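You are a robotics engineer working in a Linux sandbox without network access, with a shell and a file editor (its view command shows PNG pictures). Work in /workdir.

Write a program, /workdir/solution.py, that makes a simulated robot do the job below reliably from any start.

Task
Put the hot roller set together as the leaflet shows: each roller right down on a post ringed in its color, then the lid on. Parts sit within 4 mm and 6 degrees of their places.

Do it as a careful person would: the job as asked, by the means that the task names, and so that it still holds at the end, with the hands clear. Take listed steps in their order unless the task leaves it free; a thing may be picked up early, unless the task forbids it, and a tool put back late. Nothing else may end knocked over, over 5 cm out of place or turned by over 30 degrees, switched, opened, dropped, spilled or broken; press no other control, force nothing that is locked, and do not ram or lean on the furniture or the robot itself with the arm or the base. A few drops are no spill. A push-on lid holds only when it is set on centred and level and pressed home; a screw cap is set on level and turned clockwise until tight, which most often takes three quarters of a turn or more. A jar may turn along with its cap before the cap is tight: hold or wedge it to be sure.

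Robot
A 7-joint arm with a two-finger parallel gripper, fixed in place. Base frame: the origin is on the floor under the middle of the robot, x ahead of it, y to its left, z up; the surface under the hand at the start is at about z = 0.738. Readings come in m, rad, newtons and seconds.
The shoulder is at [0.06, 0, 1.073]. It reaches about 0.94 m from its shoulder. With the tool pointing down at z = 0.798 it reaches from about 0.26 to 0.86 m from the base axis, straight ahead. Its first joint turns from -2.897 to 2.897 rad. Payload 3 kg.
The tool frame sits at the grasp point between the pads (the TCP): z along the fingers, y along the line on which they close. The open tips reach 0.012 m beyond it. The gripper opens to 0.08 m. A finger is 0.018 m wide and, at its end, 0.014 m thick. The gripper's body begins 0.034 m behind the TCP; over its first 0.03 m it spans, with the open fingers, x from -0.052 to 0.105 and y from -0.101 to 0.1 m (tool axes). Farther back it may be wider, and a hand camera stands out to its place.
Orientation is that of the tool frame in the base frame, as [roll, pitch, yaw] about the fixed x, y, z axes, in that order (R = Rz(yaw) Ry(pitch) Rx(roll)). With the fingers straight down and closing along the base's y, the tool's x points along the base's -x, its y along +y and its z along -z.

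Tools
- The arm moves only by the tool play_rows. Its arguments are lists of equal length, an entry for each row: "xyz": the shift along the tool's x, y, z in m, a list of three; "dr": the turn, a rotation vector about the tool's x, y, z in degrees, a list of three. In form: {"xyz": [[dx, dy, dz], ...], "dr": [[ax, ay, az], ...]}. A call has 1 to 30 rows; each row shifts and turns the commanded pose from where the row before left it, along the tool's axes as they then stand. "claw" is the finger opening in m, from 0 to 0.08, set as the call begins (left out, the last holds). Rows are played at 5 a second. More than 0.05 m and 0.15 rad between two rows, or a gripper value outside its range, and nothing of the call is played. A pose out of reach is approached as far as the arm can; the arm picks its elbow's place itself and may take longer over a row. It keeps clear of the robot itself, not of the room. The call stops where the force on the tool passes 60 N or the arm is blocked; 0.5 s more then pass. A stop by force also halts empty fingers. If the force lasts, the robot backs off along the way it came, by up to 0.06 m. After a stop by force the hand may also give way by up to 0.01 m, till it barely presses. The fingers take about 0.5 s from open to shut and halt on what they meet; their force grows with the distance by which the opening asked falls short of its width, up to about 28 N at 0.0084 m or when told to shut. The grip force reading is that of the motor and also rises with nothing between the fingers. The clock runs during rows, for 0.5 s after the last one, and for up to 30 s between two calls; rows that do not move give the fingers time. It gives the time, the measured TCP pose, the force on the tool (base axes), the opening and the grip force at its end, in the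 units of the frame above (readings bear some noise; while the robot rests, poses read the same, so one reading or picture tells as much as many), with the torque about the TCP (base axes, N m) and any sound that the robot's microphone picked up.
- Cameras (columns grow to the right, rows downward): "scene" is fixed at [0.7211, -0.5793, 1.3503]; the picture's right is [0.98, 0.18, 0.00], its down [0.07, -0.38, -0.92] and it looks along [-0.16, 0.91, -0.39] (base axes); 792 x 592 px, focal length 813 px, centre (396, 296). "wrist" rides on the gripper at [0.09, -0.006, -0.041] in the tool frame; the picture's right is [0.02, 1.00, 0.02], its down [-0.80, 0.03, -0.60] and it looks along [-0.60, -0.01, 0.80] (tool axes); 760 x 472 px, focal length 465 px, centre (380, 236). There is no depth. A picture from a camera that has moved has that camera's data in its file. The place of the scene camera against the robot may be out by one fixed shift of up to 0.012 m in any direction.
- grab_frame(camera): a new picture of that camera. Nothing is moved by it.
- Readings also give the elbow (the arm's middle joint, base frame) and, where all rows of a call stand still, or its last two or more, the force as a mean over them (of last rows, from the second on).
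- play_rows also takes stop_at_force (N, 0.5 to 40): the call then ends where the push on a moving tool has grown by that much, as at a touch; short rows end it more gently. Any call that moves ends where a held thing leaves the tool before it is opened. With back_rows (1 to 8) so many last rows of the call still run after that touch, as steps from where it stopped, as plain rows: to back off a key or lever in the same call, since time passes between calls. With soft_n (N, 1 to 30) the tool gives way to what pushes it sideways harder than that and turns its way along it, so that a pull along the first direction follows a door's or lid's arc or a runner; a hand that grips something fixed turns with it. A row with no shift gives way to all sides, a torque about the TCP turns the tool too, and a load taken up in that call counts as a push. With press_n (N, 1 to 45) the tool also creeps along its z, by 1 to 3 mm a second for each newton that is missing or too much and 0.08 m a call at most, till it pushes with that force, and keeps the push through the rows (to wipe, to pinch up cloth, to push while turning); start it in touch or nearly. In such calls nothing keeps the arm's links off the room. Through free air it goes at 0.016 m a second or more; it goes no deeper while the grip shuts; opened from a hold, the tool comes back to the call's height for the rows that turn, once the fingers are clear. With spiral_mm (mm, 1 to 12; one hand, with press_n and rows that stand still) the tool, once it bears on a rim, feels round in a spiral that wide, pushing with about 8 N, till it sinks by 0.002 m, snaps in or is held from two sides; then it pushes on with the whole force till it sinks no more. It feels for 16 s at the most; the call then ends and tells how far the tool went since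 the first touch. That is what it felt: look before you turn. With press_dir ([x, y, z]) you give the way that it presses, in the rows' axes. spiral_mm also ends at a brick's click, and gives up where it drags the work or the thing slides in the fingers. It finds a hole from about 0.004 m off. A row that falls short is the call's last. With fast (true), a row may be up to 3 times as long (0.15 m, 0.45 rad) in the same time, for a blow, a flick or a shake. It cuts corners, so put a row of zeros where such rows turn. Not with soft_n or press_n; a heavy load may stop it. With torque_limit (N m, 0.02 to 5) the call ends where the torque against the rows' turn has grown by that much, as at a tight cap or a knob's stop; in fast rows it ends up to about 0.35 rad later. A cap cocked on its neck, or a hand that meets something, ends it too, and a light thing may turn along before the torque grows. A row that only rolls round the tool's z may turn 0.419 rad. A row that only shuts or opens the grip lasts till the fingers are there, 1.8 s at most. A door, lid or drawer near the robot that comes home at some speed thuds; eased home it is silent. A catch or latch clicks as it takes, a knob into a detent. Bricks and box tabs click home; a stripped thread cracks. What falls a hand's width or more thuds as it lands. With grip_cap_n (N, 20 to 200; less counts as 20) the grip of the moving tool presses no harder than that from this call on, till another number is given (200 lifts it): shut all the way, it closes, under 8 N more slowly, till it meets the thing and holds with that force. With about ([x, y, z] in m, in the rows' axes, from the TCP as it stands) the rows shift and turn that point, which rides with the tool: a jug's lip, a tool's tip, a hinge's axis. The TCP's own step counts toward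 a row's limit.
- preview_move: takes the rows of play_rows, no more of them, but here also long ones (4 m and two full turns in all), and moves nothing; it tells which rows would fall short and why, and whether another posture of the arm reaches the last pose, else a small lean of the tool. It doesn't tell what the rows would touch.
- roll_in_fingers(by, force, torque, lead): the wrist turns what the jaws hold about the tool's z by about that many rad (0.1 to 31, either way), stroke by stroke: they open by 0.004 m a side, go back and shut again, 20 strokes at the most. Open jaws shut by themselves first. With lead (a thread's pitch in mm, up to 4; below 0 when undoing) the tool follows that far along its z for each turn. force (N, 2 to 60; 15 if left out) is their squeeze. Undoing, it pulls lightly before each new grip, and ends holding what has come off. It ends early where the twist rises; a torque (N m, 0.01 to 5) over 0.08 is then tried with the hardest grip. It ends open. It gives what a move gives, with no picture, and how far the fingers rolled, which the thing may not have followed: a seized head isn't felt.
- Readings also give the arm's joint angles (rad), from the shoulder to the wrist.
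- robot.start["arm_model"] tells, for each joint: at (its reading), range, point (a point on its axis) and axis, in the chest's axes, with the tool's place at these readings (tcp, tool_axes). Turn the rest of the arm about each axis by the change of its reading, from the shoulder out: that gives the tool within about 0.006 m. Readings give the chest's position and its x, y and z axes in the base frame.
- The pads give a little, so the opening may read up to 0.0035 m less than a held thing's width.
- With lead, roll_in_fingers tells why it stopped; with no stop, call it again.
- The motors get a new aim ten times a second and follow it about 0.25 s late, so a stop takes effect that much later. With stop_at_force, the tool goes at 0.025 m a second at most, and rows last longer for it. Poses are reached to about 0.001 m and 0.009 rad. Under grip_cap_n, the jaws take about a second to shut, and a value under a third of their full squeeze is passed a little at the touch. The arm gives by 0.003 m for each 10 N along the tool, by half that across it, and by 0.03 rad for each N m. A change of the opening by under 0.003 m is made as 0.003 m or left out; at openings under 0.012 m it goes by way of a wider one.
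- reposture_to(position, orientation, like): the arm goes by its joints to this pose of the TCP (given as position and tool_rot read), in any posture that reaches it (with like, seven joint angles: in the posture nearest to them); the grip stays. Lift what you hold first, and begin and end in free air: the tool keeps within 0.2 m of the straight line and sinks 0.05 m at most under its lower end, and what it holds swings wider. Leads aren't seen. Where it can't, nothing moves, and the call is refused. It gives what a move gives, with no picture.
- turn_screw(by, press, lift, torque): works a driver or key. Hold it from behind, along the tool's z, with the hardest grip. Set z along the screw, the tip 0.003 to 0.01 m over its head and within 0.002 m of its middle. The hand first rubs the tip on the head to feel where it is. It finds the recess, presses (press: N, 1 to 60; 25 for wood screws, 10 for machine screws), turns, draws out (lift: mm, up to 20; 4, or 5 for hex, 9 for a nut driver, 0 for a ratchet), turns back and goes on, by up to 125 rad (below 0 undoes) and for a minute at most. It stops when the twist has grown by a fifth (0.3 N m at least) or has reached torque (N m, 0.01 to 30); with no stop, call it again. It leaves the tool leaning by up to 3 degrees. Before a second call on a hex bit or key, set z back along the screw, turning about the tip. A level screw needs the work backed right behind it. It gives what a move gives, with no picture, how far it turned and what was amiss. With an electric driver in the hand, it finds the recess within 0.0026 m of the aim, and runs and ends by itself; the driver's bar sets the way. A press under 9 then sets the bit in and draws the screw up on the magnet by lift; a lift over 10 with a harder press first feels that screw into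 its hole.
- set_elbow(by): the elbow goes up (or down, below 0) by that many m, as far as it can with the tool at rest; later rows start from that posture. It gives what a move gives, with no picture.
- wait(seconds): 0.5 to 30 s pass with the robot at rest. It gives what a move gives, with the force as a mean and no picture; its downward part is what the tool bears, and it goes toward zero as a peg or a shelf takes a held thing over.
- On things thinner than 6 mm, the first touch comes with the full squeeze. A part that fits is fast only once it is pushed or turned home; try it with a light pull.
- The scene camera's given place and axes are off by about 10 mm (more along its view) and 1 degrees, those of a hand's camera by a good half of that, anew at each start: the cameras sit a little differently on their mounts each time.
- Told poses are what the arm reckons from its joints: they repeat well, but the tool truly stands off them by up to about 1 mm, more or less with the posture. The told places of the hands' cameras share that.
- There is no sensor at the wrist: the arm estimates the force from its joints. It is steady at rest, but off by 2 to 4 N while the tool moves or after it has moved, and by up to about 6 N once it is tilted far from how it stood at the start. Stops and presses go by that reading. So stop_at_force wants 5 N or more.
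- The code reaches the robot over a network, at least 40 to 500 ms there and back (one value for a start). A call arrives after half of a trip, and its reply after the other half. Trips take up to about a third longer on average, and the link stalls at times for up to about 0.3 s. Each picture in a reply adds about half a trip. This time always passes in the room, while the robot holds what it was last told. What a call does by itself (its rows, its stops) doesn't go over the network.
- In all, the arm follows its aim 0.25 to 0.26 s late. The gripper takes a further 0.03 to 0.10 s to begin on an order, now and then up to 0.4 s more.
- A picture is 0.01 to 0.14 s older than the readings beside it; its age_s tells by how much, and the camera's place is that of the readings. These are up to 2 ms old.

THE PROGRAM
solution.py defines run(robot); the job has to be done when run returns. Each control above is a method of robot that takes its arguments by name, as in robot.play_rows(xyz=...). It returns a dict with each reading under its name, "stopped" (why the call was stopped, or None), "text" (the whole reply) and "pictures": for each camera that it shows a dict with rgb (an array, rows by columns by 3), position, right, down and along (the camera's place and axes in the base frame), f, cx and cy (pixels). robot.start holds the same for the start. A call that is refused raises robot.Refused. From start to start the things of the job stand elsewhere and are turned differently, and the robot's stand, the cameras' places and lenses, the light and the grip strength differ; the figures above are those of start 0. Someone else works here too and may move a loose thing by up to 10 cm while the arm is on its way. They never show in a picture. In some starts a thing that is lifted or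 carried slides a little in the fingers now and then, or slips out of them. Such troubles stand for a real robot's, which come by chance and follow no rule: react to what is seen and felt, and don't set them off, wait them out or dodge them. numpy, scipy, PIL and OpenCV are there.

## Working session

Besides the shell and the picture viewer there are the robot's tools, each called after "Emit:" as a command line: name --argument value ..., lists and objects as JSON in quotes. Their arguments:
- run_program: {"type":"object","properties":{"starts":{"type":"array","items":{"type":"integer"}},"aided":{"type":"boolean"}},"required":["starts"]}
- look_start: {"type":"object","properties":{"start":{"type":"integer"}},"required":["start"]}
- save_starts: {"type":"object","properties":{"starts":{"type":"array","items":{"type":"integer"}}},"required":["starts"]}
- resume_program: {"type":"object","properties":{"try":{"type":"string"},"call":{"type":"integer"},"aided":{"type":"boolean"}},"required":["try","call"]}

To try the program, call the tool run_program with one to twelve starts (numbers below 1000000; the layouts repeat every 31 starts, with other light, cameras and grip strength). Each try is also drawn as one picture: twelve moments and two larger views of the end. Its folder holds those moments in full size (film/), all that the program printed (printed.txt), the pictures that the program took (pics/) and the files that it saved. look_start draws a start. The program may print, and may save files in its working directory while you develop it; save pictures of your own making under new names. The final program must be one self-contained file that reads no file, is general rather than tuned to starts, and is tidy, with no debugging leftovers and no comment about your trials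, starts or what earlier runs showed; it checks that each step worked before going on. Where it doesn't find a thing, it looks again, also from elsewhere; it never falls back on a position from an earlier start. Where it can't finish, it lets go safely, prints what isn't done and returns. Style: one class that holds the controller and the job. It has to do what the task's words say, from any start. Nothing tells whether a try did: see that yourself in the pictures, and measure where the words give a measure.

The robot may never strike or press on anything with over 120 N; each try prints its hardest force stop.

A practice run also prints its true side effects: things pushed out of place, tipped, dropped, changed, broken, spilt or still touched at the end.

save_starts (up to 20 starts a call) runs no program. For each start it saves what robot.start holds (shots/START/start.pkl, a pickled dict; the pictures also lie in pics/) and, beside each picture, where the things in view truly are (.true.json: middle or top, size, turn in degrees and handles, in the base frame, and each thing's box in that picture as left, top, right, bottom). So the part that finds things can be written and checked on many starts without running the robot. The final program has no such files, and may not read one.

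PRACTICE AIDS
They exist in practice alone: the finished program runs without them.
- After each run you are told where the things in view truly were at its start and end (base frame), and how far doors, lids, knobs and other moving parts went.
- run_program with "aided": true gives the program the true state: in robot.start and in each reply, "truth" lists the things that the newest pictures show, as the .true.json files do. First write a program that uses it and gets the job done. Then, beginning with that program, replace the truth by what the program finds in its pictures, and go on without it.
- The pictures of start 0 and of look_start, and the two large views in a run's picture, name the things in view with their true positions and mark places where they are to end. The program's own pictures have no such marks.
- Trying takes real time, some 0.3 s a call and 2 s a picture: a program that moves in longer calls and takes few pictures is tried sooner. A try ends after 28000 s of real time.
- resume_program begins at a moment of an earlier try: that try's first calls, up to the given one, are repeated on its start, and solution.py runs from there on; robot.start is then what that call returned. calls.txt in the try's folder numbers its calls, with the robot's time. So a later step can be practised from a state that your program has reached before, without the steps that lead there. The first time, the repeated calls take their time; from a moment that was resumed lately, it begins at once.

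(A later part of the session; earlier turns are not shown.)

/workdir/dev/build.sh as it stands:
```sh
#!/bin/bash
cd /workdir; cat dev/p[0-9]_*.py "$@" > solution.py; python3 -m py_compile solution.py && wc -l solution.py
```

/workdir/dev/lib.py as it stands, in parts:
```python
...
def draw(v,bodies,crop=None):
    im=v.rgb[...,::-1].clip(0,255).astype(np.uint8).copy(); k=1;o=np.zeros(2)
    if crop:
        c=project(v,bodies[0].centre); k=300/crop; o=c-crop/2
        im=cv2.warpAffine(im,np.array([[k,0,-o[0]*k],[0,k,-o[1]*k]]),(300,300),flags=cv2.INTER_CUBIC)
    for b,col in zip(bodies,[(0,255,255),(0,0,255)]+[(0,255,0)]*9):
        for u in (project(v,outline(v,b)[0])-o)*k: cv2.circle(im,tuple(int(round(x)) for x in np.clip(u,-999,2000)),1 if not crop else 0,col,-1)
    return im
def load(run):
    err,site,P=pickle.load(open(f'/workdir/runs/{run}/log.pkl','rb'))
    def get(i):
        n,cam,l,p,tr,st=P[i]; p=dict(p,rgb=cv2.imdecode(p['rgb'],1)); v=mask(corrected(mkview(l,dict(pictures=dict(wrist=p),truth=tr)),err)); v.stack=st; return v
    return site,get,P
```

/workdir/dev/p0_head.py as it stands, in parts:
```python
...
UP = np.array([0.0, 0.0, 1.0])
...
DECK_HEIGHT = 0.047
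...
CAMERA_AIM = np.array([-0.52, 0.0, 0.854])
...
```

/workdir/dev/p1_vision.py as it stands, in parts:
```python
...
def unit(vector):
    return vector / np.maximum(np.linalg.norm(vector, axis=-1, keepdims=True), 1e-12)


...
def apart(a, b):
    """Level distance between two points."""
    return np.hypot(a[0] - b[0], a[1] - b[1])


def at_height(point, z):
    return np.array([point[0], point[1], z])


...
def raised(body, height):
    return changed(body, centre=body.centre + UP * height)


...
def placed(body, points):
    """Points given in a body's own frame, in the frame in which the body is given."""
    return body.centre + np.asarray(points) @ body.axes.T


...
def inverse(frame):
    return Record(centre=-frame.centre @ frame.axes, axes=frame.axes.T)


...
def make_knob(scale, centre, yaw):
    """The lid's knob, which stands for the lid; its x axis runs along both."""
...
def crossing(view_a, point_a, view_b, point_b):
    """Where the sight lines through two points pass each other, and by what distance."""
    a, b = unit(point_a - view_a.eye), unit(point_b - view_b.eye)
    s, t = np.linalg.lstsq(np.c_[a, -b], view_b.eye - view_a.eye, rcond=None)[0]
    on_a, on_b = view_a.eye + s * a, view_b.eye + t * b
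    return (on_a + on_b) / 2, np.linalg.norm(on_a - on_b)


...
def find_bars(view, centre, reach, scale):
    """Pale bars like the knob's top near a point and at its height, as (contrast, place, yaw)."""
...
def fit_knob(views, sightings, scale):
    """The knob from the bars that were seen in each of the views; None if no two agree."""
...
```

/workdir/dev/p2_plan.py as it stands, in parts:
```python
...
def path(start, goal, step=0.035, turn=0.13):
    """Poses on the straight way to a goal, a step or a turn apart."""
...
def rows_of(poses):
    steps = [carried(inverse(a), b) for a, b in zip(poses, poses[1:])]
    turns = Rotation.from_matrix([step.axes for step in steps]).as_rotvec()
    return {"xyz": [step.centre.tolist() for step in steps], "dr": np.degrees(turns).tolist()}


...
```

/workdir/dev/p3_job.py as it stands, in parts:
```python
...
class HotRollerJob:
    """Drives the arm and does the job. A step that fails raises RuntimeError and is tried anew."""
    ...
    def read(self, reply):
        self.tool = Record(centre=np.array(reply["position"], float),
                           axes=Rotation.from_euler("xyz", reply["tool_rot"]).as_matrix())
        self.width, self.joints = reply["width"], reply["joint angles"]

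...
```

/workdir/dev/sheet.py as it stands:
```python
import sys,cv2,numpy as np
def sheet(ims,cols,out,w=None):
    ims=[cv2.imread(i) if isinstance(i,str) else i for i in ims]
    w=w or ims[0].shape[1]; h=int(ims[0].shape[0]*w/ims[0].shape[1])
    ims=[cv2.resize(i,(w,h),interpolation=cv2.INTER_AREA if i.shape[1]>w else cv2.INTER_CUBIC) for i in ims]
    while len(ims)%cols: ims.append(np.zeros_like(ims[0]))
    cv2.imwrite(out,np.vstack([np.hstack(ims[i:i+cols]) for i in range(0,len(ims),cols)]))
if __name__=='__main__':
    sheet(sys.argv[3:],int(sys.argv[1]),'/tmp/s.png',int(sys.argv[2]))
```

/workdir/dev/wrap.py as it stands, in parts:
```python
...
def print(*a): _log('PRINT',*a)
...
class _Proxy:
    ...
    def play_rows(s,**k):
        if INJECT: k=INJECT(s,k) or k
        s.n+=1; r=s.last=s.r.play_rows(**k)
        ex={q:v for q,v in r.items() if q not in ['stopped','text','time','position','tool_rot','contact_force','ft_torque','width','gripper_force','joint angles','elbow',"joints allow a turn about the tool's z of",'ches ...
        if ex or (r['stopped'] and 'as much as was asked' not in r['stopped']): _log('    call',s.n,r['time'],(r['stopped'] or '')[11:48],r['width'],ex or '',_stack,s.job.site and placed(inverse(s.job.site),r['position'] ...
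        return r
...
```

Emit:
run_program --starts '[151,152,153,154]' --aided true

```text
start 151: the program ran to its end; ended at 836 s after 392 calls; force stops 0; side effects: none; picture: runs/021_start151/film.png
truly, at the start (base frame, m): small pink roller middle [0.536, 0.343, 0.771], turned 154.0 degrees; small pink roller middle [0.667, 0.311, 0.771], turned -148.0 degrees; medium teal roller middle [0.767, 0.351, 0.771], turned -47.0 degrees; medium teal roller middle [0.604, 0.393, 0.771], turned 76.0 degrees; large purple roller middle [0.614, 0.275, 0.771], turned -144.0 degrees; large purple roller middle [0.661, 0.45, 0.771], turned 10.0 degrees; heater lid middle [0.299, 0.733, 0.789], turned 151.0 degrees
truly, at the end (base frame, m): small pink roller middle [0.49, 0.598, 0.818], turned 135.0 degrees; small pink roller middle [0.443, 0.56, 0.818], turned -178.0 degrees; medium teal roller middle [0.522, 0.558, 0.818], turned -17.0 degrees; medium teal roller middle [0.475, 0.52, 0.818], turned 76.0 degrees; large purple roller middle [0.512, 0.474, 0.818], turned -164.0 degrees; large purple roller middle [0.56, 0.512, 0.818], turned -20.0 degrees; heater lid middle [0.502, 0.535, 0.828], turned 129.0 degrees; roller heater middle [0.502, 0.534, 0.786], turned -51.0 degrees; roller board middle [0.51, 0.54, 0.736], turned -51.0 degrees; roller leaflet middle [0.704, 0.726, 0.866], turned -54.0 degrees

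start 152: the program ran to its end; ended at 1116 s after 640 calls; force stops 0; side effects: none; picture: runs/021_start152/film.png
truly, at the start (base frame, m): small pink roller middle [0.549, 0.057, 0.769], turned -129.0 degrees; small pink roller middle [0.684, -0.107, 0.769], turned 75.0 degrees; medium teal roller middle [0.748, -0.149, 0.769], turned -48.0 degrees; medium teal roller middle [0.679, 0.05, 0.769], turned -13.0 degrees; large purple roller middle [0.57, -0.075, 0.769], turned -41.0 degrees; large purple roller middle [0.783, -0.009, 0.769], turned 41.0 degrees; heater lid middle [0.627, 0.43, 0.786], turned 144.0 degrees; roller heater middle [0.649, 0.19, 0.783], turned -88.0 degrees
truly, at the end (base frame, m): small pink roller middle [0.616, 0.245, 0.814], turned -129.0 degrees; small pink roller middle [0.676, 0.247, 0.814], turned 45.0 degrees; medium teal roller middle [0.619, 0.195, 0.814], turned -81.0 degrees; medium teal roller middle [0.677, 0.197, 0.814], turned -24.0 degrees; large purple roller middle [0.621, 0.137, 0.814], turned 19.0 degrees; large purple roller middle [0.68, 0.141, 0.814], turned 86.0 degrees; heater lid middle [0.794, 0.42, 0.785], turned 72.0 degrees; coral towel middle [0.638, -0.345, 0.754], its own corners [[0.593, -0.234, 0.738], [0.559, -0.343, 0.739], [0.544, -0.463, 0.74], [0.626, -0.252, 0.775]], 29% lying open

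start 153: the program ran to its end; ended at 2180 s after 1161 calls; force stops 0; side effects: none; picture: runs/021_start153/film.png
truly, at the start (base frame, m): small pink roller middle [0.533, 0.336, 0.775], turned 80.0 degrees; small pink roller middle [0.676, 0.328, 0.775], turned -125.0 degrees; medium teal roller middle [0.763, 0.361, 0.775], turned 48.0 degrees; medium teal roller middle [0.59, 0.422, 0.775], turned 55.0 degrees; large purple roller middle [0.602, 0.241, 0.775], turned 172.0 degrees; large purple roller middle [0.692, 0.437, 0.775], turned -170.0 degrees; heater lid middle [0.285, 0.68, 0.792], turned -155.0 degrees
truly, at the end (base frame, m): small pink roller middle [0.411, 0.527, 0.822], turned 95.0 degrees; small pink roller middle [0.451, 0.573, 0.822], turned -139.0 degrees; medium teal roller middle [0.448, 0.493, 0.822], turned 31.0 degrees; medium teal roller middle [0.489, 0.538, 0.822], turned 55.0 degrees; large purple roller middle [0.492, 0.453, 0.822], turned -138.0 degrees; large purple roller middle [0.533, 0.498, 0.822], turned 159.0 degrees; heater lid middle [0.366, 0.361, 0.786], turned -173.0 degrees

start 154: the program ran to its end; ended at 297 s after 161 calls; force stops 0; side effects: none; picture: runs/021_start154/film.png
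truly, at the start (base frame, m): small pink roller middle [0.429, 0.424, 0.772], turned 59.0 degrees; small pink roller middle [0.591, 0.455, 0.772], turned -9.0 degrees; medium teal roller middle [0.666, 0.501, 0.772], turned -5.0 degrees; medium teal roller middle [0.467, 0.545, 0.772], turned 161.0 degrees; large purple roller middle [0.505, 0.381, 0.772], turned -146.0 degrees; large purple roller middle [0.571, 0.582, 0.772], turned 167.0 degrees; heater lid middle [0.202, 0.793, 0.789], turned -34.0 degrees
truly, at the end (base frame, m): small pink roller middle [0.331, 0.654, 0.817], turned 45.0 degrees; small pink roller middle [0.372, 0.696, 0.817], turned 37.0 degrees; medium teal roller middle [0.406, 0.661, 0.817], turned -19.0 degrees; medium teal roller middle [0.365, 0.619, 0.817], turned 102.0 degrees; large purple roller middle [0.405, 0.58, 0.817], turned -101.0 degrees; large purple roller middle [0.446, 0.622, 0.817], turned 135.0 degrees; heater lid middle [0.391, 0.638, 0.827], turned -45.0 degrees; roller heater middle [0.39, 0.637, 0.787], turned -45.0 degrees; roller board middle [0.397, 0.644, 0.74], turned -45.0 degrees; roller leaflet middle [0.588, 0.842, 0.869], turned -45.0 degrees
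```

```bash
cd /workdir && for s in 151 152 153 154; do echo == $s; sed -n '/INJ/,$p' runs/021_start$s/out.txt | grep -v -e reposture -e check_posts -e slipped -e 'sight_knob knob' | sed 's/.*sight_knob None/sk None/; s/preview [0-9]* .*/preview/' | uniq -c | cut -c6-190 | head -36; done
```

```text
== 151
 1 INJ drop None 12 15 [-31.3  -4.3 178.1]
 1 368/p124 t789 locate_lid knob [-63.2   1.2 130.4] yaw -3.0; False
 1 370/p124 t789 plan grip k0 [-63.2   1.2 136.4] lean [0. 0.] psi 71 cost 0.08; grip k0 [  0.    0.  134.9] lean [0. 0.] psi 79 cost 0.10
 1 373/p125 t799 lower -0.2; [-2.2, 0.2, 1.9]
 1 374/p125 t800 pick [ 0.6 -0.   6. ]; 15.3
 1 377/p126 t803 check_hold  TRUE [ 2.9  0.2 -1.5] tilt 4
 1 380/p126 t810 lower 10.7; [-1.4, 2.0, -1.1]
 1     call 381 813.8 row 2: it sank and bears again, or is 0.0153 {'the tool went since the first touch': [0.0011, -0.001, -0.0071]} ['put_on_heater'] [-1.2  0.4 86.5]
 1 382/p126 t815 lower -0.4; [-0.6, -0.1, -0.5]
 1 392/p130 t835 locate_lid knob [ -1.4   0.7 128.5] yaw -0.3; False
 1 PRINT Done: all six rollers are down on their posts and the lid is on.
 1 cpu 47 time 835 calls 392 pics 131
== 152
 1 INJ drop None 17 24 [-66.6  -2.4 171.9]
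11 sk None
 1 PRINT Setback: the lid wasn't found.
11 sk None
 1 PRINT Setback: the lid wasn't found.
11 sk None
 1 PRINT Setback: the lid wasn't found.
11 sk None
 1 PRINT Setback: the lid wasn't found.
11 sk None
 1 PRINT Setback: the lid wasn't found.
 1 PRINT Not done. Not in place: the lid.
 1 cpu 80 time 1116 calls 640 pics 276
== 153
 1 INJ drop None 12 16 [-51.4  -0.5 177.2]
 2 sk None
 1 207/p66 t357 locate_lid knob [-349.5 -100.5    8. ] axis [  1.1 -38.5 -92.3] yaw 0.7; False
 1 209/p66 t357 plan grip k150 [-262.1  -70.6   85.4] lean [-0.4 -7.3] psi -26 cost 1.04; grip k150 [-135.3 -111.7   62. ] lean [ 0. 60.] psi 73 cost 2.04
 1 212/p67 t362 lower 47.1; [0.8, -0.5, 2.1]
 1 PRINT Setback: the hand met something on its way down.
 1 sk None
 1 234/p77 t402 locate_lid knob [-349.8  -99.9    8. ] axis [ -0.6 -35.9 -93.3] yaw 0.4; False
 1 236/p77 t402 plan grip k150 [-437.7  -73.9   86.4] lean [ 0.5 -9. ] psi -39 cost 1.06; grip k150 [-135.3 -288.3   62. ] lean [ 0. 60.] psi 65 cost 2.03
 1 239/p78 t407 lower 44.8; [-0.9, -0.7, 0.8]
 1 PRINT Setback: the hand met something on its way down.
 1 sk None
 1 261/p88 t448 locate_lid knob [-349.3 -100.5    7.7] axis [  0.2 -34.4 -93.9] yaw 1.1; False
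 1 263/p88 t448 plan grip k150 [-261.1  -73.5   85.3] lean [ 0.2 -9.9] psi -26 cost 2.05; grip k150 [-135.3 -111.7   62. ] lean [ 0. 60.] psi 73 cost 2.04
 1 PRINT Setback: it is no longer where it was seen.
 1 sk None
 1 287/p99 t491 locate_lid knob [-349.5 -100.5    6.8] axis [  0.7 -35.5 -93.5] yaw 1.3; False
 1 289/p99 t491 plan grip k150 [-438.4  -76.2   84.6] lean [ 0.  -9.2] psi -38 cost 2.05; grip k150 [-135.3 -288.3   62. ] lean [ 0. 60.] psi 65 cost 2.03
 1 292/p100 t497 lower 44.7; [-0.5, 0.2, 1.6]
 1 PRINT Setback: the hand met something on its way down.
 1 sk None
 1 314/p110 t538 locate_lid knob [-351.4  -99.5    9.2] axis [  -0.   -0. -100.] yaw 6.0; False
 1 316/p110 t538 plan grip k150 [-438.9 -111.7   91.2] lean [  0. -30.] psi -35 cost 1.29; grip k150 [-135.3 -288.3   62. ] lean [ 0. 60.] psi 65 cost 2.03
 1 319/p111 t544 lower -0.1; [-0.8, 0.8, 0.3]
 1 320/p111 t546 pick [39.4 -0.  76.6]; 2.7
 1 323/p112 t554 check_hold  TRUE [  8.4 -88.6  -3.1] tilt 107
 1 325/p112 t561 lower 39.9; [-5.9, 2.5, 2.5]
 1 327/p112 t564 set_down 
 1 sk None
 1 349/p123 t606 locate_lid knob [-127.  -101.    12.7] axis [ 23.5  26.7 -93.5] yaw -40.3; False
 1 351/p123 t606 plan grip k150 [-211.9  -63.5   89.7] lean [ 0.4 -9.2] psi 117 cost 1.08; grip k150 [-135.3 -111.7   62. ] lean [ 0. 60.] psi 73 cost 2.04
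 1 354/p124 t616 lower 0.1; [-1.0, -0.8, 0.9]
 1 355/p124 t617 pick [38.6  0.  72.1]; 2.3
 1 357/p125 t622 check_hold  TRUE [ 1.1 87.6 -0.8] tilt 92
 1 359/p125 t631 lower 0.6; [-1.4, 1.4, 1.2]
 1 361/p125 t635 set_down 
== 154
 1 INJ drop None 11 13 [  0.9   0.3 171.2]
 1 161/p45 t296 locate_lid knob [ -0.8   1.9 122.1] yaw -0.3; False
 1 PRINT Done: all six rollers are down on their posts and the lid is on.
 1 cpu 14 time 296 calls 161 pics 46
```

```bash
cd /workdir && sed -n '/^361/,$p' runs/021_start153/out.txt | grep -v -e reposture -e check_posts -e slipped  | sed 's/.*sight_knob None/sk None/; s/preview [0-9]* .*/preview/' | uniq -c | cut -c6-170 | head -30;  cat > /tmp/v.py <<'E'
import sys; sys.path.insert(0,'dev')
from lib import *
ims=[]
site,get,P=load('021_start152')
best=[]
for i,p in enumerate(P):
    for x in p[4] or []:
        if 'lid' in x['name'] and x['tilt']>30 and p[1]=='wrist':
            d=np.array(x['centre'])-p[3]['position']; best.append((np.linalg.norm(d)+2*(1-unit(d)@p[3]['along']),i,x))
best.sort(key=lambda b:b[0]); print(len(best),best[0][1:],placed(inverse(site),best[0][2]['centre'])*1000)
for b in best[0],best[len(best)//12]: ims.append(get(b[1]).rgb[...,::-1].clip(0,255).astype(np.uint8))
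site,get,P=load('021_start153')
for i in (66,67,110,125,126,127):
    v=get(i); ims.append(v.rgb[...,::-1].clip(0,255).astype(np.uint8)); print(i,[(placed(inverse(site),x['centre'])*1000,x['tilt'],x['yaw']) for x in v.truth if 'lid' in x['name']])
sheet(ims,3,'/tmp/s.png',500)
E
python3 /tmp/v.py
```

```text
 1 361/p125 t635 set_down 
 1 sk None
 1 379/p134 t668 sight_knob knob [ -56.8 -288.4   50.8] yaw 89.6
 1 385/p137 t678 sight_knob knob [ -53.7 -286.3   54. ] yaw 89.8
 1 387/p137 t682 lower 18.1; [0.3, -0.9, 1.1]
 1 387/p137 t682 locate_lid knob [ -53.7 -286.3   54. ] axis [100.   -0.3   0. ] yaw 89.8; False
 1 389/p137 t682 plan grip k-30 [ -44.5 -286.3   57. ] lean [-0. 60.] psi -102 cost 1.55; grip k-30 [   0.  -203.    93.1] lean [  0. -30.] psi -5 cost 0.78
 1 392/p138 t692 lower 0.4; [-1.1, 2.1, -2.7]
 1 393/p138 t694 pick [1.9 0.  9.9]; 48.8
 1 396/p139 t702 check_hold  TRUE [ 4.1  0.1 -4.2] tilt 0
 1 398/p139 t710 lower -0.3; [-1.3, 0.7, -1.7]
 1 400/p139 t713 set_down 
 1 409/p143 t730 sight_knob knob [  -0.4 -205.3   82.5] yaw -0.2
 1 413/p145 t738 sight_knob knob [  -0.6 -205.1   83.1] yaw -0.3
 1 413/p145 t738 locate_lid knob [  -0.6 -205.1   83.1] yaw -0.3; False
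 1 415/p145 t738 plan grip k0 [  -0.6 -205.1   89.1] lean [0. 0.] psi 85 cost 0.04; grip k0 [  0.    0.  134.5] lean [0. 0.] psi 87 cost 0.11
 1 418/p146 t747 lower 0.7; [-1.0, 0.1, -0.4]
 1 419/p146 t748 pick [0.4 0.  6.5]; 15.6
 1 INJ drop None 7 12 [  -0.1 -102.1  178.1]
 1 sk None
 1 437/p152 t777 sight_knob knob [-30.6  21.7  80. ] yaw -76.0
 1 sk None
 1 451/p159 t802 sight_knob knob [-124.4  203.7   10.8] yaw -0.8
 1 sk None
 1 467/p167 t835 sight_knob knob [  51.2 -335.2    6. ] axis [-0.4 32.6 94.5] yaw 1.8
 1 472/p169 t844 sight_knob knob [  52.9 -334.7    5.5] axis [ 0.1 32.2 94.7] yaw 1.9
 1 472/p169 t844 locate_lid knob [  52.9 -334.7    5.5] axis [ -0.1 -32.2 -94.7] yaw 1.9; False
 1 474/p169 t844 plan grip k150 [ -35.1 -314.    85.1] lean [  0.7 -11.2] psi -10 cost 1.06; grip k150 [ -35.3 -288.3   62. ] lean [ 0. 60.] psi 79 cost 2.04
 1 477/p170 t852 lower 0.5; [0.9, 0.1, -1.8]
 1 478/p170 t854 pick [40.2 -0.  73.4]; 2.3
226 (241, {'name': 'heater lid', 'centre': [0.794, 0.42, 0.785], 'size': [0.174, 0.126, 0.095], 'yaw': 72.0, 'tilt': 155, 'foot_top_z': [0.715, 0.854]}) [-223.1  155.3    0.6]
66 [(array([-349. , -116.1,    1.3]), 155, -41.0)]
67 [(array([-349. , -116.1,    1.3]), 155, -41.0)]
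110 [(array([-352.9, -110.2,    2.3]), 162, -39.0)]
125 [(array([ -94.5, -286.6,  147.3]), 92, 48.0)]
126 [(array([ -91.8, -288.2,   12.3]), 90, 48.0)]
127 [(array([ -91.8, -288.2,   12.3]), 90, 48.0)]
```

View /tmp/s.png

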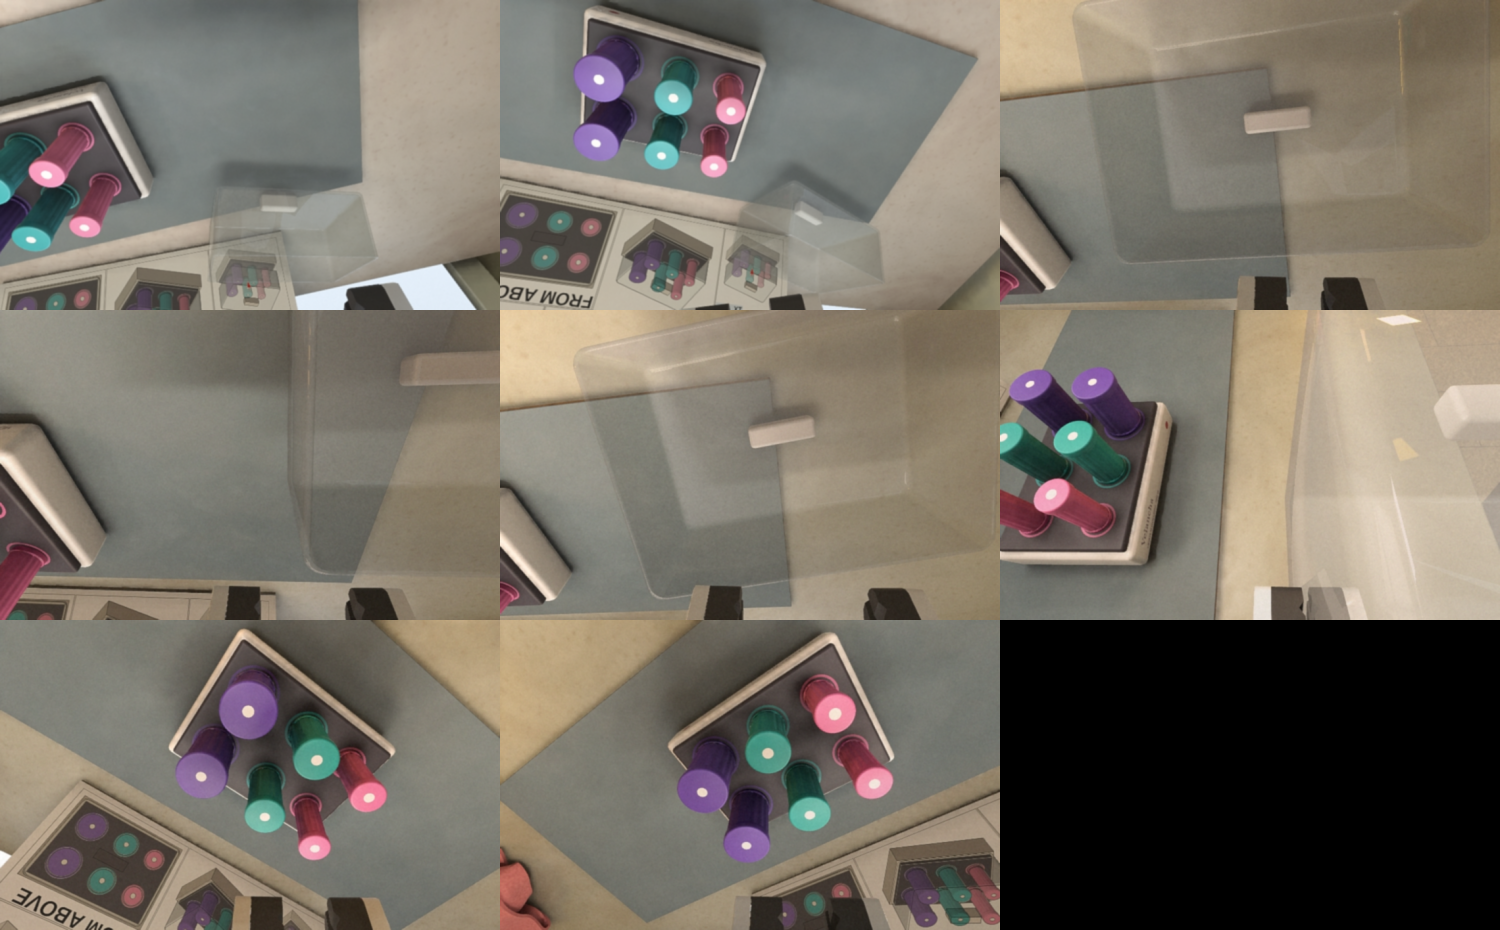

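```bash
cd /workdir && sed -n '208,215p;237,241p;317,321p' runs/021_start153/calls.txt | cut -c1-260; sed -n '/^478/,$p' runs/021_start153/out.txt | grep -v -e reposture -e check_posts -e slipped -e 'sight_knob knob' | sed 's/.*sight_knob None/sk None/; s/preview [0-9]* .*/preview/' | uniq -c | cut -c6-170 | head -32; tail -3 runs/021_start153/out.txt
```

```text
208 358.1 s preview_move
209 358.4 s preview_move
210 360.3 s play_rows
211 360.5 s grab_frame
212 362.0 s play_rows
213 363.3 s play_rows
214 364.8 s play_rows
215 367.9 s play_rows
237 405.1 s play_rows
238 405.2 s grab_frame
239 406.8 s play_rows
240 408.1 s play_rows
241 409.6 s play_rows
317 541.0 s play_rows
318 541.2 s grab_frame
319 544.4 s play_rows
320 545.7 s play_rows
321 552.6 s play_rows
 1 478/p170 t854 pick [40.2 -0.  73.4]; 2.3
 1 480/p171 t862 check_hold SLID [-2.9 -2.6  1.3] [ 0.2 -0.1 -0.1] TRUE [  1.2 -88.7  -0.2] tilt 90
 1 482/p171 t866 lower 104.9; [-1.4, 1.9, 3.2]
 1 484/p171 t871 set_down 
11 sk None
 1 PRINT Setback: the lid wasn't found.
11 sk None
 1 PRINT Setback: the lid wasn't found.
11 sk None
 1 PRINT Setback: the lid wasn't found.
11 sk None
 1 PRINT Setback: the lid wasn't found.
11 sk None
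 1 PRINT Setback: the lid wasn't found.
11 sk None
 1 PRINT Setback: the lid wasn't found.
 1 PRINT Not done. Not in place: the lid.
 1 cpu 140 time 2180 calls 1161 pics 500
PRINT Setback: the lid wasn't found.
PRINT Not done. Not in place: the lid.
cpu 140 time 2180 calls 1161 pics 500
```

View /workdir/runs/021_start153/film.png

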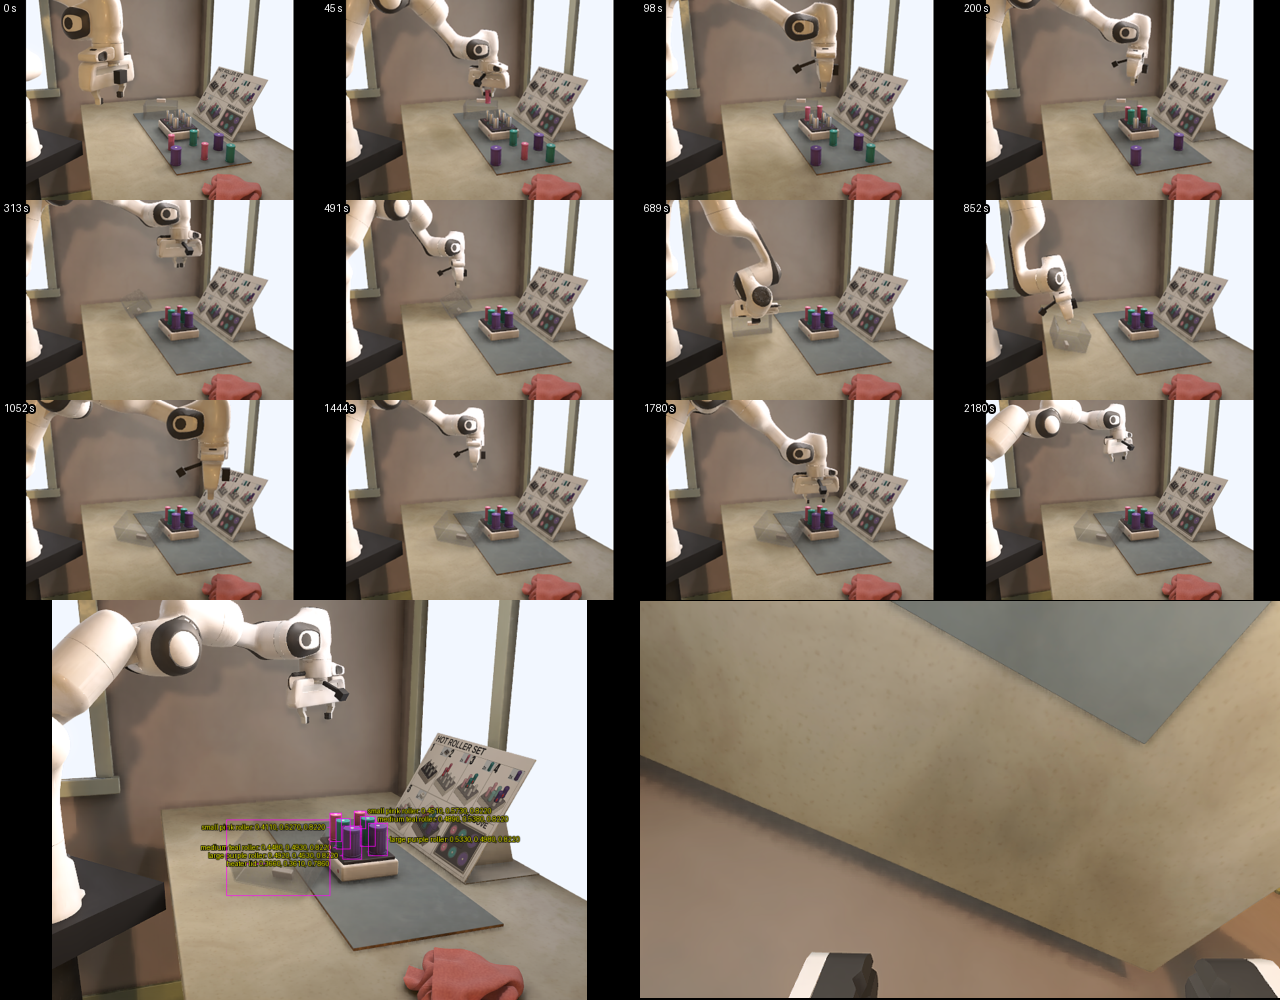

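```bash
cd /workdir && cat > /tmp/l.py <<'E'
import glob,re
n=0
for f in sorted(glob.glob('runs/0[12]*_start*/out.txt')):
    L=open(f).read().split('\n')
    for i,l in enumerate(L):
        m=re.search(r' lower (-?[\d.]+); (.*)',l)
        if m:
            n+=1
            if float(m[1])>4: print(f[5:-8],l[:60],'|',L[i+1].strip()[:130])
print(n)
E
python3 /tmp/l.py; grep -h ' lower ' runs/021_start153/out.txt | cut -d' ' -f4- | tr '\n' ' '
```

```text
010_start1 325/p112 t662 lower 47.0; [-0.7, 0.2, 3.2] | call 326 666.0 stopped in row 2: it sank and bears again, or is held from two sides; the comman [1.5, 1.6, 2.3] 0.0216 {'the tool 
010_start1 327/p112 t667 lower 38.5; [1.8, 0.9, 4.7] | 334/p115 t679 locate_heater heater [491.9 508.1 793. ] yaw -45.9 s 0.974
011_start1 95/p31 t179 lower 22.9; [-0.4, 0.3, 1.4] | PRINT Setback: the hand met something on its way down.
011_start8 259/p96 t463 lower 26.7; [-0.1, -0.2, 0.9] | PRINT Setback: the hand met something on its way down.
011_start8 304/p114 t543 lower 26.4; [-2.0, 0.3, 0.6] | PRINT Setback: the hand met something on its way down.
012_start103 177/p52 t286 lower 4.9; [1.1, 0.7, -0.7] | 183/p54 t298 sight_knob knob [ -0.6   0.5 122.1] yaw -0.2
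012_start104 1753/p720 t3658 lower 17.6; [0.6, -1.3, -1.5] | 1755/p720 t3662 set_down
012_start105 210/p62 t393 lower 10.1; [-0.4, -1.5, -1.9] | call 211 411.4  0.0154 {'the tool went since the first touch': [-0.0034, -0.0009, -0.0006]} ['put_on_heater'] [-0.2 -4.8 86.9]
017_start8 65/p24 t118 lower 7.0; [0.0, -0.1, 0.2] | 67/p24 t121 set_down
018_start124 246/p84 t387 lower 16.2; [0.3, -0.8, 1.8] | PRINT Setback: the hand met something on its way down.
019_start135 107/p29 t188 lower 52.7; [0.1, -1.3, 0.6] | call 108 196.5 row 2: it sank and bears again, or is 0.0364 {'the tool went since the first touch': [-0.0072, 0.0022, -0.0465]} ['
019_start135 109/p29 t198 lower 6.1; [-1.2, 0.0, -0.1] | 115/p31 t209 check_posts {0, 1, 2, 3, 4}; heater [538.9 454.5 793.9] yaw -51.2 s 1.030
020_start139 210/p75 t402 lower 30.2; [-1.2, 0.2, 1.9] | PRINT Setback: the hand met something on its way down.
020_start139 240/p87 t461 lower 31.9; [-0.2, 0.3, 1.9] | PRINT Setback: the hand met something on its way down.
020_start139 269/p99 t517 lower 30.3; [0.6, 0.0, 3.0] | PRINT Setback: the hand met something on its way down.
020_start139 298/p111 t574 lower 31.5; [-1.3, -0.1, 1.7] | PRINT Setback: the hand met something on its way down.
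020_start139 330/p124 t638 lower 30.5; [0.6, -1.1, 1.0] | PRINT Setback: the hand met something on its way down.
020_start142 93/p33 t162 lower 5.4; [-1.9, -0.3, -0.6] | 95/p33 t165 set_down
021_start151 47/p14 t92 lower 40.2; [0.0, -1.6, 0.2] | call 48 100.6 row 2: it sank and bears again, or is 0.0234 {'the tool went since the first touch': [-0.0006, -0.0009, 0.0001]} ['p
021_start151 114/p35 t232 lower 13.6; [-1.0, 1.0, 2.6] | PRINT Setback: the hand met something on its way down.
021_start151 144/p47 t302 lower 17.5; [-0.3, 0.0, 3.4] | PRINT Setback: the hand met something on its way down.
021_start151 173/p59 t368 lower 18.9; [-0.2, -0.1, 2.1] | PRINT Setback: the hand met something on its way down.
021_start151 380/p126 t810 lower 10.7; [-1.4, 2.0, -1.1] | call 381 813.8 row 2: it sank and bears again, or is 0.0153 {'the tool went since the first touch': [0.0011, -0.001, -0.0071]} ['p
021_start153 212/p67 t362 lower 47.1; [0.8, -0.5, 2.1] | PRINT Setback: the hand met something on its way down.
021_start153 239/p78 t407 lower 44.8; [-0.9, -0.7, 0.8] | PRINT Setback: the hand met something on its way down.
021_start153 292/p100 t497 lower 44.7; [-0.5, 0.2, 1.6] | PRINT Setback: the hand met something on its way down.
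021_start153 325/p112 t561 lower 39.9; [-5.9, 2.5, 2.5] | 327/p112 t564 set_down
021_start153 387/p137 t682 lower 18.1; [0.3, -0.9, 1.1] | 387/p137 t682 locate_lid knob [ -53.7 -286.3   54. ] axis [100.   -0.3   0. ] yaw 89.8; False
021_start153 482/p171 t866 lower 104.9; [-1.4, 1.9, 3.2] | 484/p171 t871 set_down
1299
1.3; [-1.7, -0.4, 0.8] -0.2; [0.4, 0.0, 1.6] 0.0; [-1.4, 0.2, 0.1] 0.3; [-0.5, -0.9, 0.3] -0.9; [1.3, -0.7, -0.9] 0.1; [-0.1, 0.7, -0.7] 0.1; [-1.0, -0.4, 0.5] 0.0; [0.3, -0.2, 0.4] -0.0; [0.4, -0.7, 0.0] -0.4; [-0.4, -0.9, 0.0] -0.1; [0.2, -1.1, 1.0] 0.1; [-0.4, -0.3, 0.6] -0.5; [0.1, -0.3, -0.5] 47.1; [0.8, -0.5, 2.1] 44.8; [-0.9, -0.7, 0.8] 44.7; [-0.5, 0.2, 1.6] -0.1; [-0.8, 0.8, 0.3] 39.9; [-5.9, 2.5, 2.5] 0.1; [-1.0, -0.8, 0.9] 0.6; [-1.4, 1.4, 1.2] 18.1; [0.3, -0.9, 1.1] 0.4; [-1.1, 2.1, -2.7] -0.3; [-1.3, 0.7, -1.7] 0.7; [-1.0, 0.1, -0.4] 0.5; [0.9, 0.1, -1.8] 104.9; [-1.4, 1.9, 3.2] 
```

```bash
cd /workdir && sed '/INJ/,$d' runs/021_start151/out.txt | grep -v -e reposture -e sight_knob -e locate_lid | cut -c1-210 | head -62
```

```text
9/p4 t19 measure_site heater [502.3 533.9 786.8] yaw -51.1 s 1.018; [-3.2 -3.5  5.4 -1.7  4.7  0.9]
13/p6 t29 check_posts set(); heater [502.3 533.9 786.8] yaw -51.1 s 1.018
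15/p7 t33 locate_rollers teal [309.   91.3  31. ]; purple [271.  -75.8  32.2]; teal [173.6 -10.4  32.3]; purple [164.8  70.2  31.8]; pink [276.3 -12.2  32.4]; pink [169.9 -93.3  30.4]
17/p7 t33 plan grip k-0 [276.3 -12.2  47.2] lean [-0.  0.] psi 3 cost 0.04; grip k0 [-57.4 -30.5  94.3] lean [0. 0.] psi 34 cost 0.08
20/p8 t42 lower 0.8; [1.4, 0.9, 2.1]
21/p8 t44 pick [ 0.1  0.  15.7]; 24.2
27/p9 t56 lower -0.8; [0.2, 0.4, 1.1]
33/p11 t68 check_posts {1}; heater [502.3 533.9 786.8] yaw -51.1 s 1.018
35/p12 t72 locate_rollers teal [309.   91.9  30.6]; purple [270.9 -75.8  32.3]; teal [173.5 -10.   31.9]; purple [164.7  70.7  31.4]; pink [169.6 -92.9  29.6]
37/p12 t72 plan grip k-0 [169.6 -92.9  44.5] lean [ 0. -0.] psi -21 cost 0.07; grip k0 [-57.4  30.5  94.3] lean [0. 0.] psi 36 cost 0.08
40/p13 t80 lower -0.5; [-0.7, 0.7, 1.6]
41/p13 t82 pick [ 0.2 -0.  14.6]; 23.4
47/p14 t92 lower 40.2; [0.0, -1.6, 0.2]
    call 48 100.6 row 2: it sank and bears again, or is 0.0234 {'the tool went since the first touch': [-0.0006, -0.0009, 0.0001]} ['put_on_heater'] [-56.8  30.3  45.8]
49/p14 t102 lower -0.3; [-0.2, 0.6, -0.4]
55/p16 t114 check_posts {0, 1}; heater [502.3 533.9 786.8] yaw -51.1 s 1.018
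57/p17 t118 locate_rollers teal [308.7  91.5  31.1]; purple [270.9 -75.6  31.9]; teal [173.4 -10.2  32.2]; purple [164.5  70.4  31.8]
59/p17 t118 plan grip k-0 [173.4 -10.2  47. ] lean [0. 0.] psi 54 cost 0.06; grip k0 [ -6.2 -30.5  94.3] lean [0. 0.] psi 39 cost 0.09
62/p18 t128 lower 0.4; [1.2, 0.1, 1.5]
63/p18 t130 pick [ 0.6  0.  15.1]; 29.1
69/p19 t142 lower -0.7; [-0.5, 0.3, 1.5]
75/p21 t152 check_posts {0, 1, 3}; heater [502.3 533.9 786.8] yaw -51.1 s 1.018
77/p22 t156 locate_rollers teal [308.8  91.7  31.1]; purple [270.9 -75.4  32.5]; purple [164.6  70.5  31.8]
79/p22 t156 plan grip k-10 [308.3  90.7  45.8] lean [ -0. -10.] psi -11 cost 0.04; grip k-10 [-5.4 31.2 94.2] lean [ -0. -10.] psi 115 cost 0.21
82/p23 t164 lower 0.7; [0.0, -0.1, 2.1]
83/p23 t166 pick [ 2.5 -0.  15.2]; 30.2
    call 85 169.3 row 10: the held thing left the tool; 0.0 {'heard': 'thud'} ['put_on_heater', 'travel'] [224.1  73.8 128. ]
PRINT Setback: it slipped out of the fingers.
91/p25 t180 check_posts {0, 1, 3}; heater [502.3 533.9 786.8] yaw -51.1 s 1.018
101/p30 t198 inspect teal; [265.4 -29.7 -27.9]
101/p30 t198 locate_rollers purple [270.9 -75.4  32.2]; purple [164.6  70.8  31.4]; teal [253.7 -31.4  32. ] axis [  -0.    0. -100.]
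109/p34 t218 plan None
109/p34 t218 plan None
111/p34 t218 plan grip k135 [249.6 -30.2  52. ] lean [  0. -45.] psi -97 cost 1.83; grip k135 [  80.  -200.    14.5] lean [ 0. 45.] psi 83 cost 0.82
114/p35 t232 lower 13.6; [-1.0, 1.0, 2.6]
PRINT Setback: the hand met something on its way down.
121/p37 t248 check_posts {0, 1, 3}; heater [502.3 533.9 786.8] yaw -51.1 s 1.018
131/p42 t269 inspect teal; [243.2  -9.2 -27.9]
131/p42 t269 locate_rollers purple [269.4 -76.1  32. ]; purple [164.5  70.7  31.3]; teal [253.6 -31.4  32. ] axis [  -0.    -0.1 -100. ]
139/p46 t288 plan None
139/p46 t288 plan None
141/p46 t288 plan grip k135 [249.4 -30.6  52. ] lean [ -0.1 -45. ] psi -91 cost 3.63; grip k135 [  80.  -200.    14.5] lean [ 0. 45.] psi 83 cost 0.82
144/p47 t302 lower 17.5; [-0.3, 0.0, 3.4]
PRINT Setback: the hand met something on its way down.
150/p49 t317 check_posts {0, 1, 3}; heater [502.3 533.9 786.8] yaw -51.1 s 1.018
160/p54 t335 inspect teal; [263.6 -21.  -27.9]
160/p54 t335 locate_rollers purple [268.8 -76.1  32.2]; purple [164.6  70.8  31.7]; teal [253.7 -31.5  32. ] axis [  -0.2    0.  -100. ]
168/p58 t355 plan None
168/p58 t355 plan None
170/p58 t355 plan grip k135 [249.6 -30.7  52.1] lean [  0.  -44.9] psi -91 cost 4.78; grip k135 [  80.  -200.    14.5] lean [ 0. 45.] psi 83 cost 0.82
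173/p59 t368 lower 18.9; [-0.2, -0.1, 2.1]
PRINT Setback: the hand met something on its way down.
179/p61 t384 check_posts {0, 1, 3}; heater [502.3 533.9 786.8] yaw -51.1 s 1.018
189/p66 t404 inspect teal; [243.5  -9.  -27.9]
189/p66 t404 locate_rollers purple [268.3 -76.7  32.3]; purple [164.6  70.6  31.4]; teal [253.8 -31.5  31.9] axis [  -0.1   -0.2 -100. ]
197/p70 t423 plan None
197/p70 t423 plan None
199/p70 t423 plan grip k135 [255.9 -35.1  52. ] lean [  0.1 -44.9] psi 41 cost 3.94; grip k135 [  80.  -200.    14.5] lean [ 0. 45.] psi 83 cost 0.82
PRINT Setback: it is no longer where it was seen.
207/p73 t445 check_posts {0, 1, 3}; heater [502.3 533.9 786.8] yaw -51.1 s 1.018
217/p78 t463 inspect teal; [263.1 -20.9 -27.9]
217/p78 t463 locate_rollers purple [268.4 -76.6  32. ]; purple [164.8  70.7  31.3]; teal [253.7 -31.5  32. ] axis [  -0.     0.2 -100. ]
```

```bash
cd /workdir && cat > dev/probe.py <<'E'
def run(robot):
    j=HotRollerJob(robot); goal=raised(j.tool,-.045)
    for f in (8,8,12):
        r=robot.play_rows(**rows_of([j.tool]+path(j.tool,goal,.005)),stop_at_force=f); j.read(r)
        print(f,(j.tool.centre-goal.centre).round(4),r['stopped'],r['contact_force'],r['joint angles'],{k:v for k,v in r.items() if 'stopped' in k and k!='stopped'})
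E
dev/build.sh dev/probe.py
cat > dev/t15.py <<'E'
import os; os.environ['OMP_NUM_THREADS']='1'; os.environ['OPENBLAS_NUM_THREADS']='1'
from lib import *
import re,lib
ims=[]
for run in sys.argv[1:]:
    site,get,P=load(run); sc=site.scale; floor=site.centre[2]-DECK_HEIGHT*sc
    T=[x for p in P for x in p[4] or [] if 'lid' in x['name']][-1]
    L=open(f'/workdir/runs/{run}/out.txt').read()
    ends=[int(x) for x in re.findall(r'/p(\d+) t\d+ sight_knob None',L)][-11:]
    print(run,placed(inverse(site),T['centre'])*1000,T['tilt'],T['yaw'])
    for e in ends:
        V=[get(i) for i in range(e-3,e+1)]
        tg=crossing(V[0],V[0].eye+V[0].tool.axes@CAMERA_AIM,V[1],V[1].eye+V[1].tool.axes@CAMERA_AIM)[0]
        if apart(tg,T['centre'])>.25: continue
        close=np.linalg.norm(tg-V[0].eye)<.24 or tg[2]<floor+.05
        if not close: tg=tg-UP*.07
        B=[find_bars(v,tg,.08 if close else .23,sc)[:4] for v in V]
        S=[]; fo=lib.fit_outline
        def spy(*a,**k): r=fo(*a,**k); S.append('%.2f'%r[1]); return r
        lib.fit_outline=spy; k=fit_knob(V,B,sc); lib.fit_outline=fo
        print('  ',e,close,placed(inverse(site),tg)*1000,[' '.join('%.2f'%b[0]+'*'*int(apart(b[1],T['centre'])<.04) for b in bb) for bb in B],S[:6],k and ((placed(inverse(site),k.centre)+UP*DECK_HEIGHT*sc)*1000,k.axes[:,2]*100))
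        if apart(tg,T['centre'])<.17:
            for v in V: ims.append(draw(v,[k or make_knob(sc,at_height(T['centre'],floor+.008),np.radians(T['yaw']))],200))
sheet(ims[:24],8,'/tmp/s.png',190)
E
cd dev; python3 t15.py 021_start152 021_start153; cd ..; tail -40 runs/021_start153/out.txt | grep 'sight_knob knob'; tail -40 runs/021_start152/out.txt | grep 'sight_knob knob'
```

```text
1451 solution.py
021_start152 [-223.1  155.3    0.6] 155 72.0
   235 False [-66.9  -3.   12.6] ['0.34 0.25 0.19 0.13', '0.22 0.18 0.12 0.12', '0.34 0.22 0.17 0.13', '0.20 0.12 0.12'] ['0.47', '0.46', '0.52', '0.54', '0.66', '0.71'] None
   243 False [-201.2    0.4  -29.4] ['0.11 0.11', '0.22 0.18 0.14 0.11', '0.25 0.16 0.12', '0.51* 0.10'] ['0.80', '0.83', '0.79', '0.82', '0.61', '0.57'] (array([-188.5,  207.5,   13.6]), array([ -0.,  -0., 100.]))
   263 False [-401.1   -0.1  -29.4] ['', '0.18', '0.15', ''] [] None
021_start153 [  21.4 -182.2   -3.7] 161 -173.0
   454 False [  55.7 -200.2  -18.3] ['', '0.30', '0.12', '0.13'] [] None
   465 False [ 209.4 -203.1  -18.7] ['0.23 0.11', '', '0.21*', '0.11'] [] None
   475 False [-191.6 -196.   -18.6] ['', '', '0.12*', ''] [] None
951/p397 t1765 sight_knob knob [ 19.8 -19.7  46. ] axis [ -0.1 -28.7  95.8] yaw -71.4
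963/p403 t1787 sight_knob knob [ -8.9 172.3 -26. ] axis [ 2.8 45.2 89.2] yaw 85.0
977/p410 t1816 sight_knob knob [   9.5 -173.3    2.6] axis [ 24.4 -11.9  96.2] yaw 51.0
989/p416 t1837 sight_knob knob [-123.3  200.4   14.9] yaw -1.3
1074/p457 t2005 sight_knob knob [ -7.2 178.8 -22.5] yaw 81.7
1094/p467 t2046 sight_knob knob [-114.6  193.6   22.1] yaw -6.7
```

Emit:
resume_program --try "021_start153" --call 211 --aided true

```text
start 153: the program ran to its end; ended at 366 s after 3 calls; force stops 0; side effects: none; picture: runs/022_start153/film.png
truly, at the start (base frame, m): small pink roller middle [0.533, 0.336, 0.775], turned 80.0 degrees; small pink roller middle [0.676, 0.328, 0.775], turned -125.0 degrees; medium teal roller middle [0.763, 0.361, 0.775], turned 48.0 degrees; medium teal roller middle [0.59, 0.422, 0.775], turned 55.0 degrees; large purple roller middle [0.602, 0.241, 0.775], turned 172.0 degrees; large purple roller middle [0.692, 0.437, 0.775], turned -170.0 degrees; heater lid middle [0.285, 0.68, 0.792], turned -155.0 degrees
truly, at the end (base frame, m): small pink roller middle [0.41, 0.526, 0.822], turned 97.0 degrees; small pink roller middle [0.451, 0.573, 0.822], turned -139.0 degrees; medium teal roller middle [0.448, 0.492, 0.822], turned 30.0 degrees; medium teal roller middle [0.489, 0.538, 0.822], turned 55.0 degrees; large purple roller middle [0.492, 0.453, 0.822], turned -141.0 degrees; large purple roller middle [0.533, 0.498, 0.822], turned 159.0 degrees; heater lid middle [0.143, 0.682, 0.791], turned -59.0 degrees; roller heater middle [0.472, 0.511, 0.79], turned -42.0 degrees; roller board middle [0.479, 0.519, 0.74], turned -42.0 degrees; roller leaflet middle [0.628, 0.756, 0.87], turned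 -43.0 degrees
8 [0.0008 0.0005 0.0415] stopped in row 4: the force on the tool changed by as much as was asked; the commanded pose now lies on the row's line, as far along as the tool got [0.4, -0.6, 1.7] [1.21, 0.531, 0.112, 1.89, -0.204, 0.616, 0.614] {'stopped in row 4': "the force on the tool changed by as much as was asked; the commanded pose now lies on the row's line, as far along as the tool got"}
8 [0.001  0.0001 0.0378] stopped in row 4: the force on the tool changed by as much as was asked; the commanded pose now lies on the row's line, as far along as the tool got [-0.1, -0.5, 0.2] [1.21, 0.536, 0.11, 1.897, -0.208, 0.6, 0.621] {'stopped in row 4': "the force on the tool changed by as much as was asked; the commanded pose now lies on the row's line, as far along as the tool got"}
12 [-0.0006  0.      0.0002] None [-1.2, -1.4, -0.9] [1.222, 0.611, 0.096, 1.881, -0.23, 0.553, 0.637] {}
```

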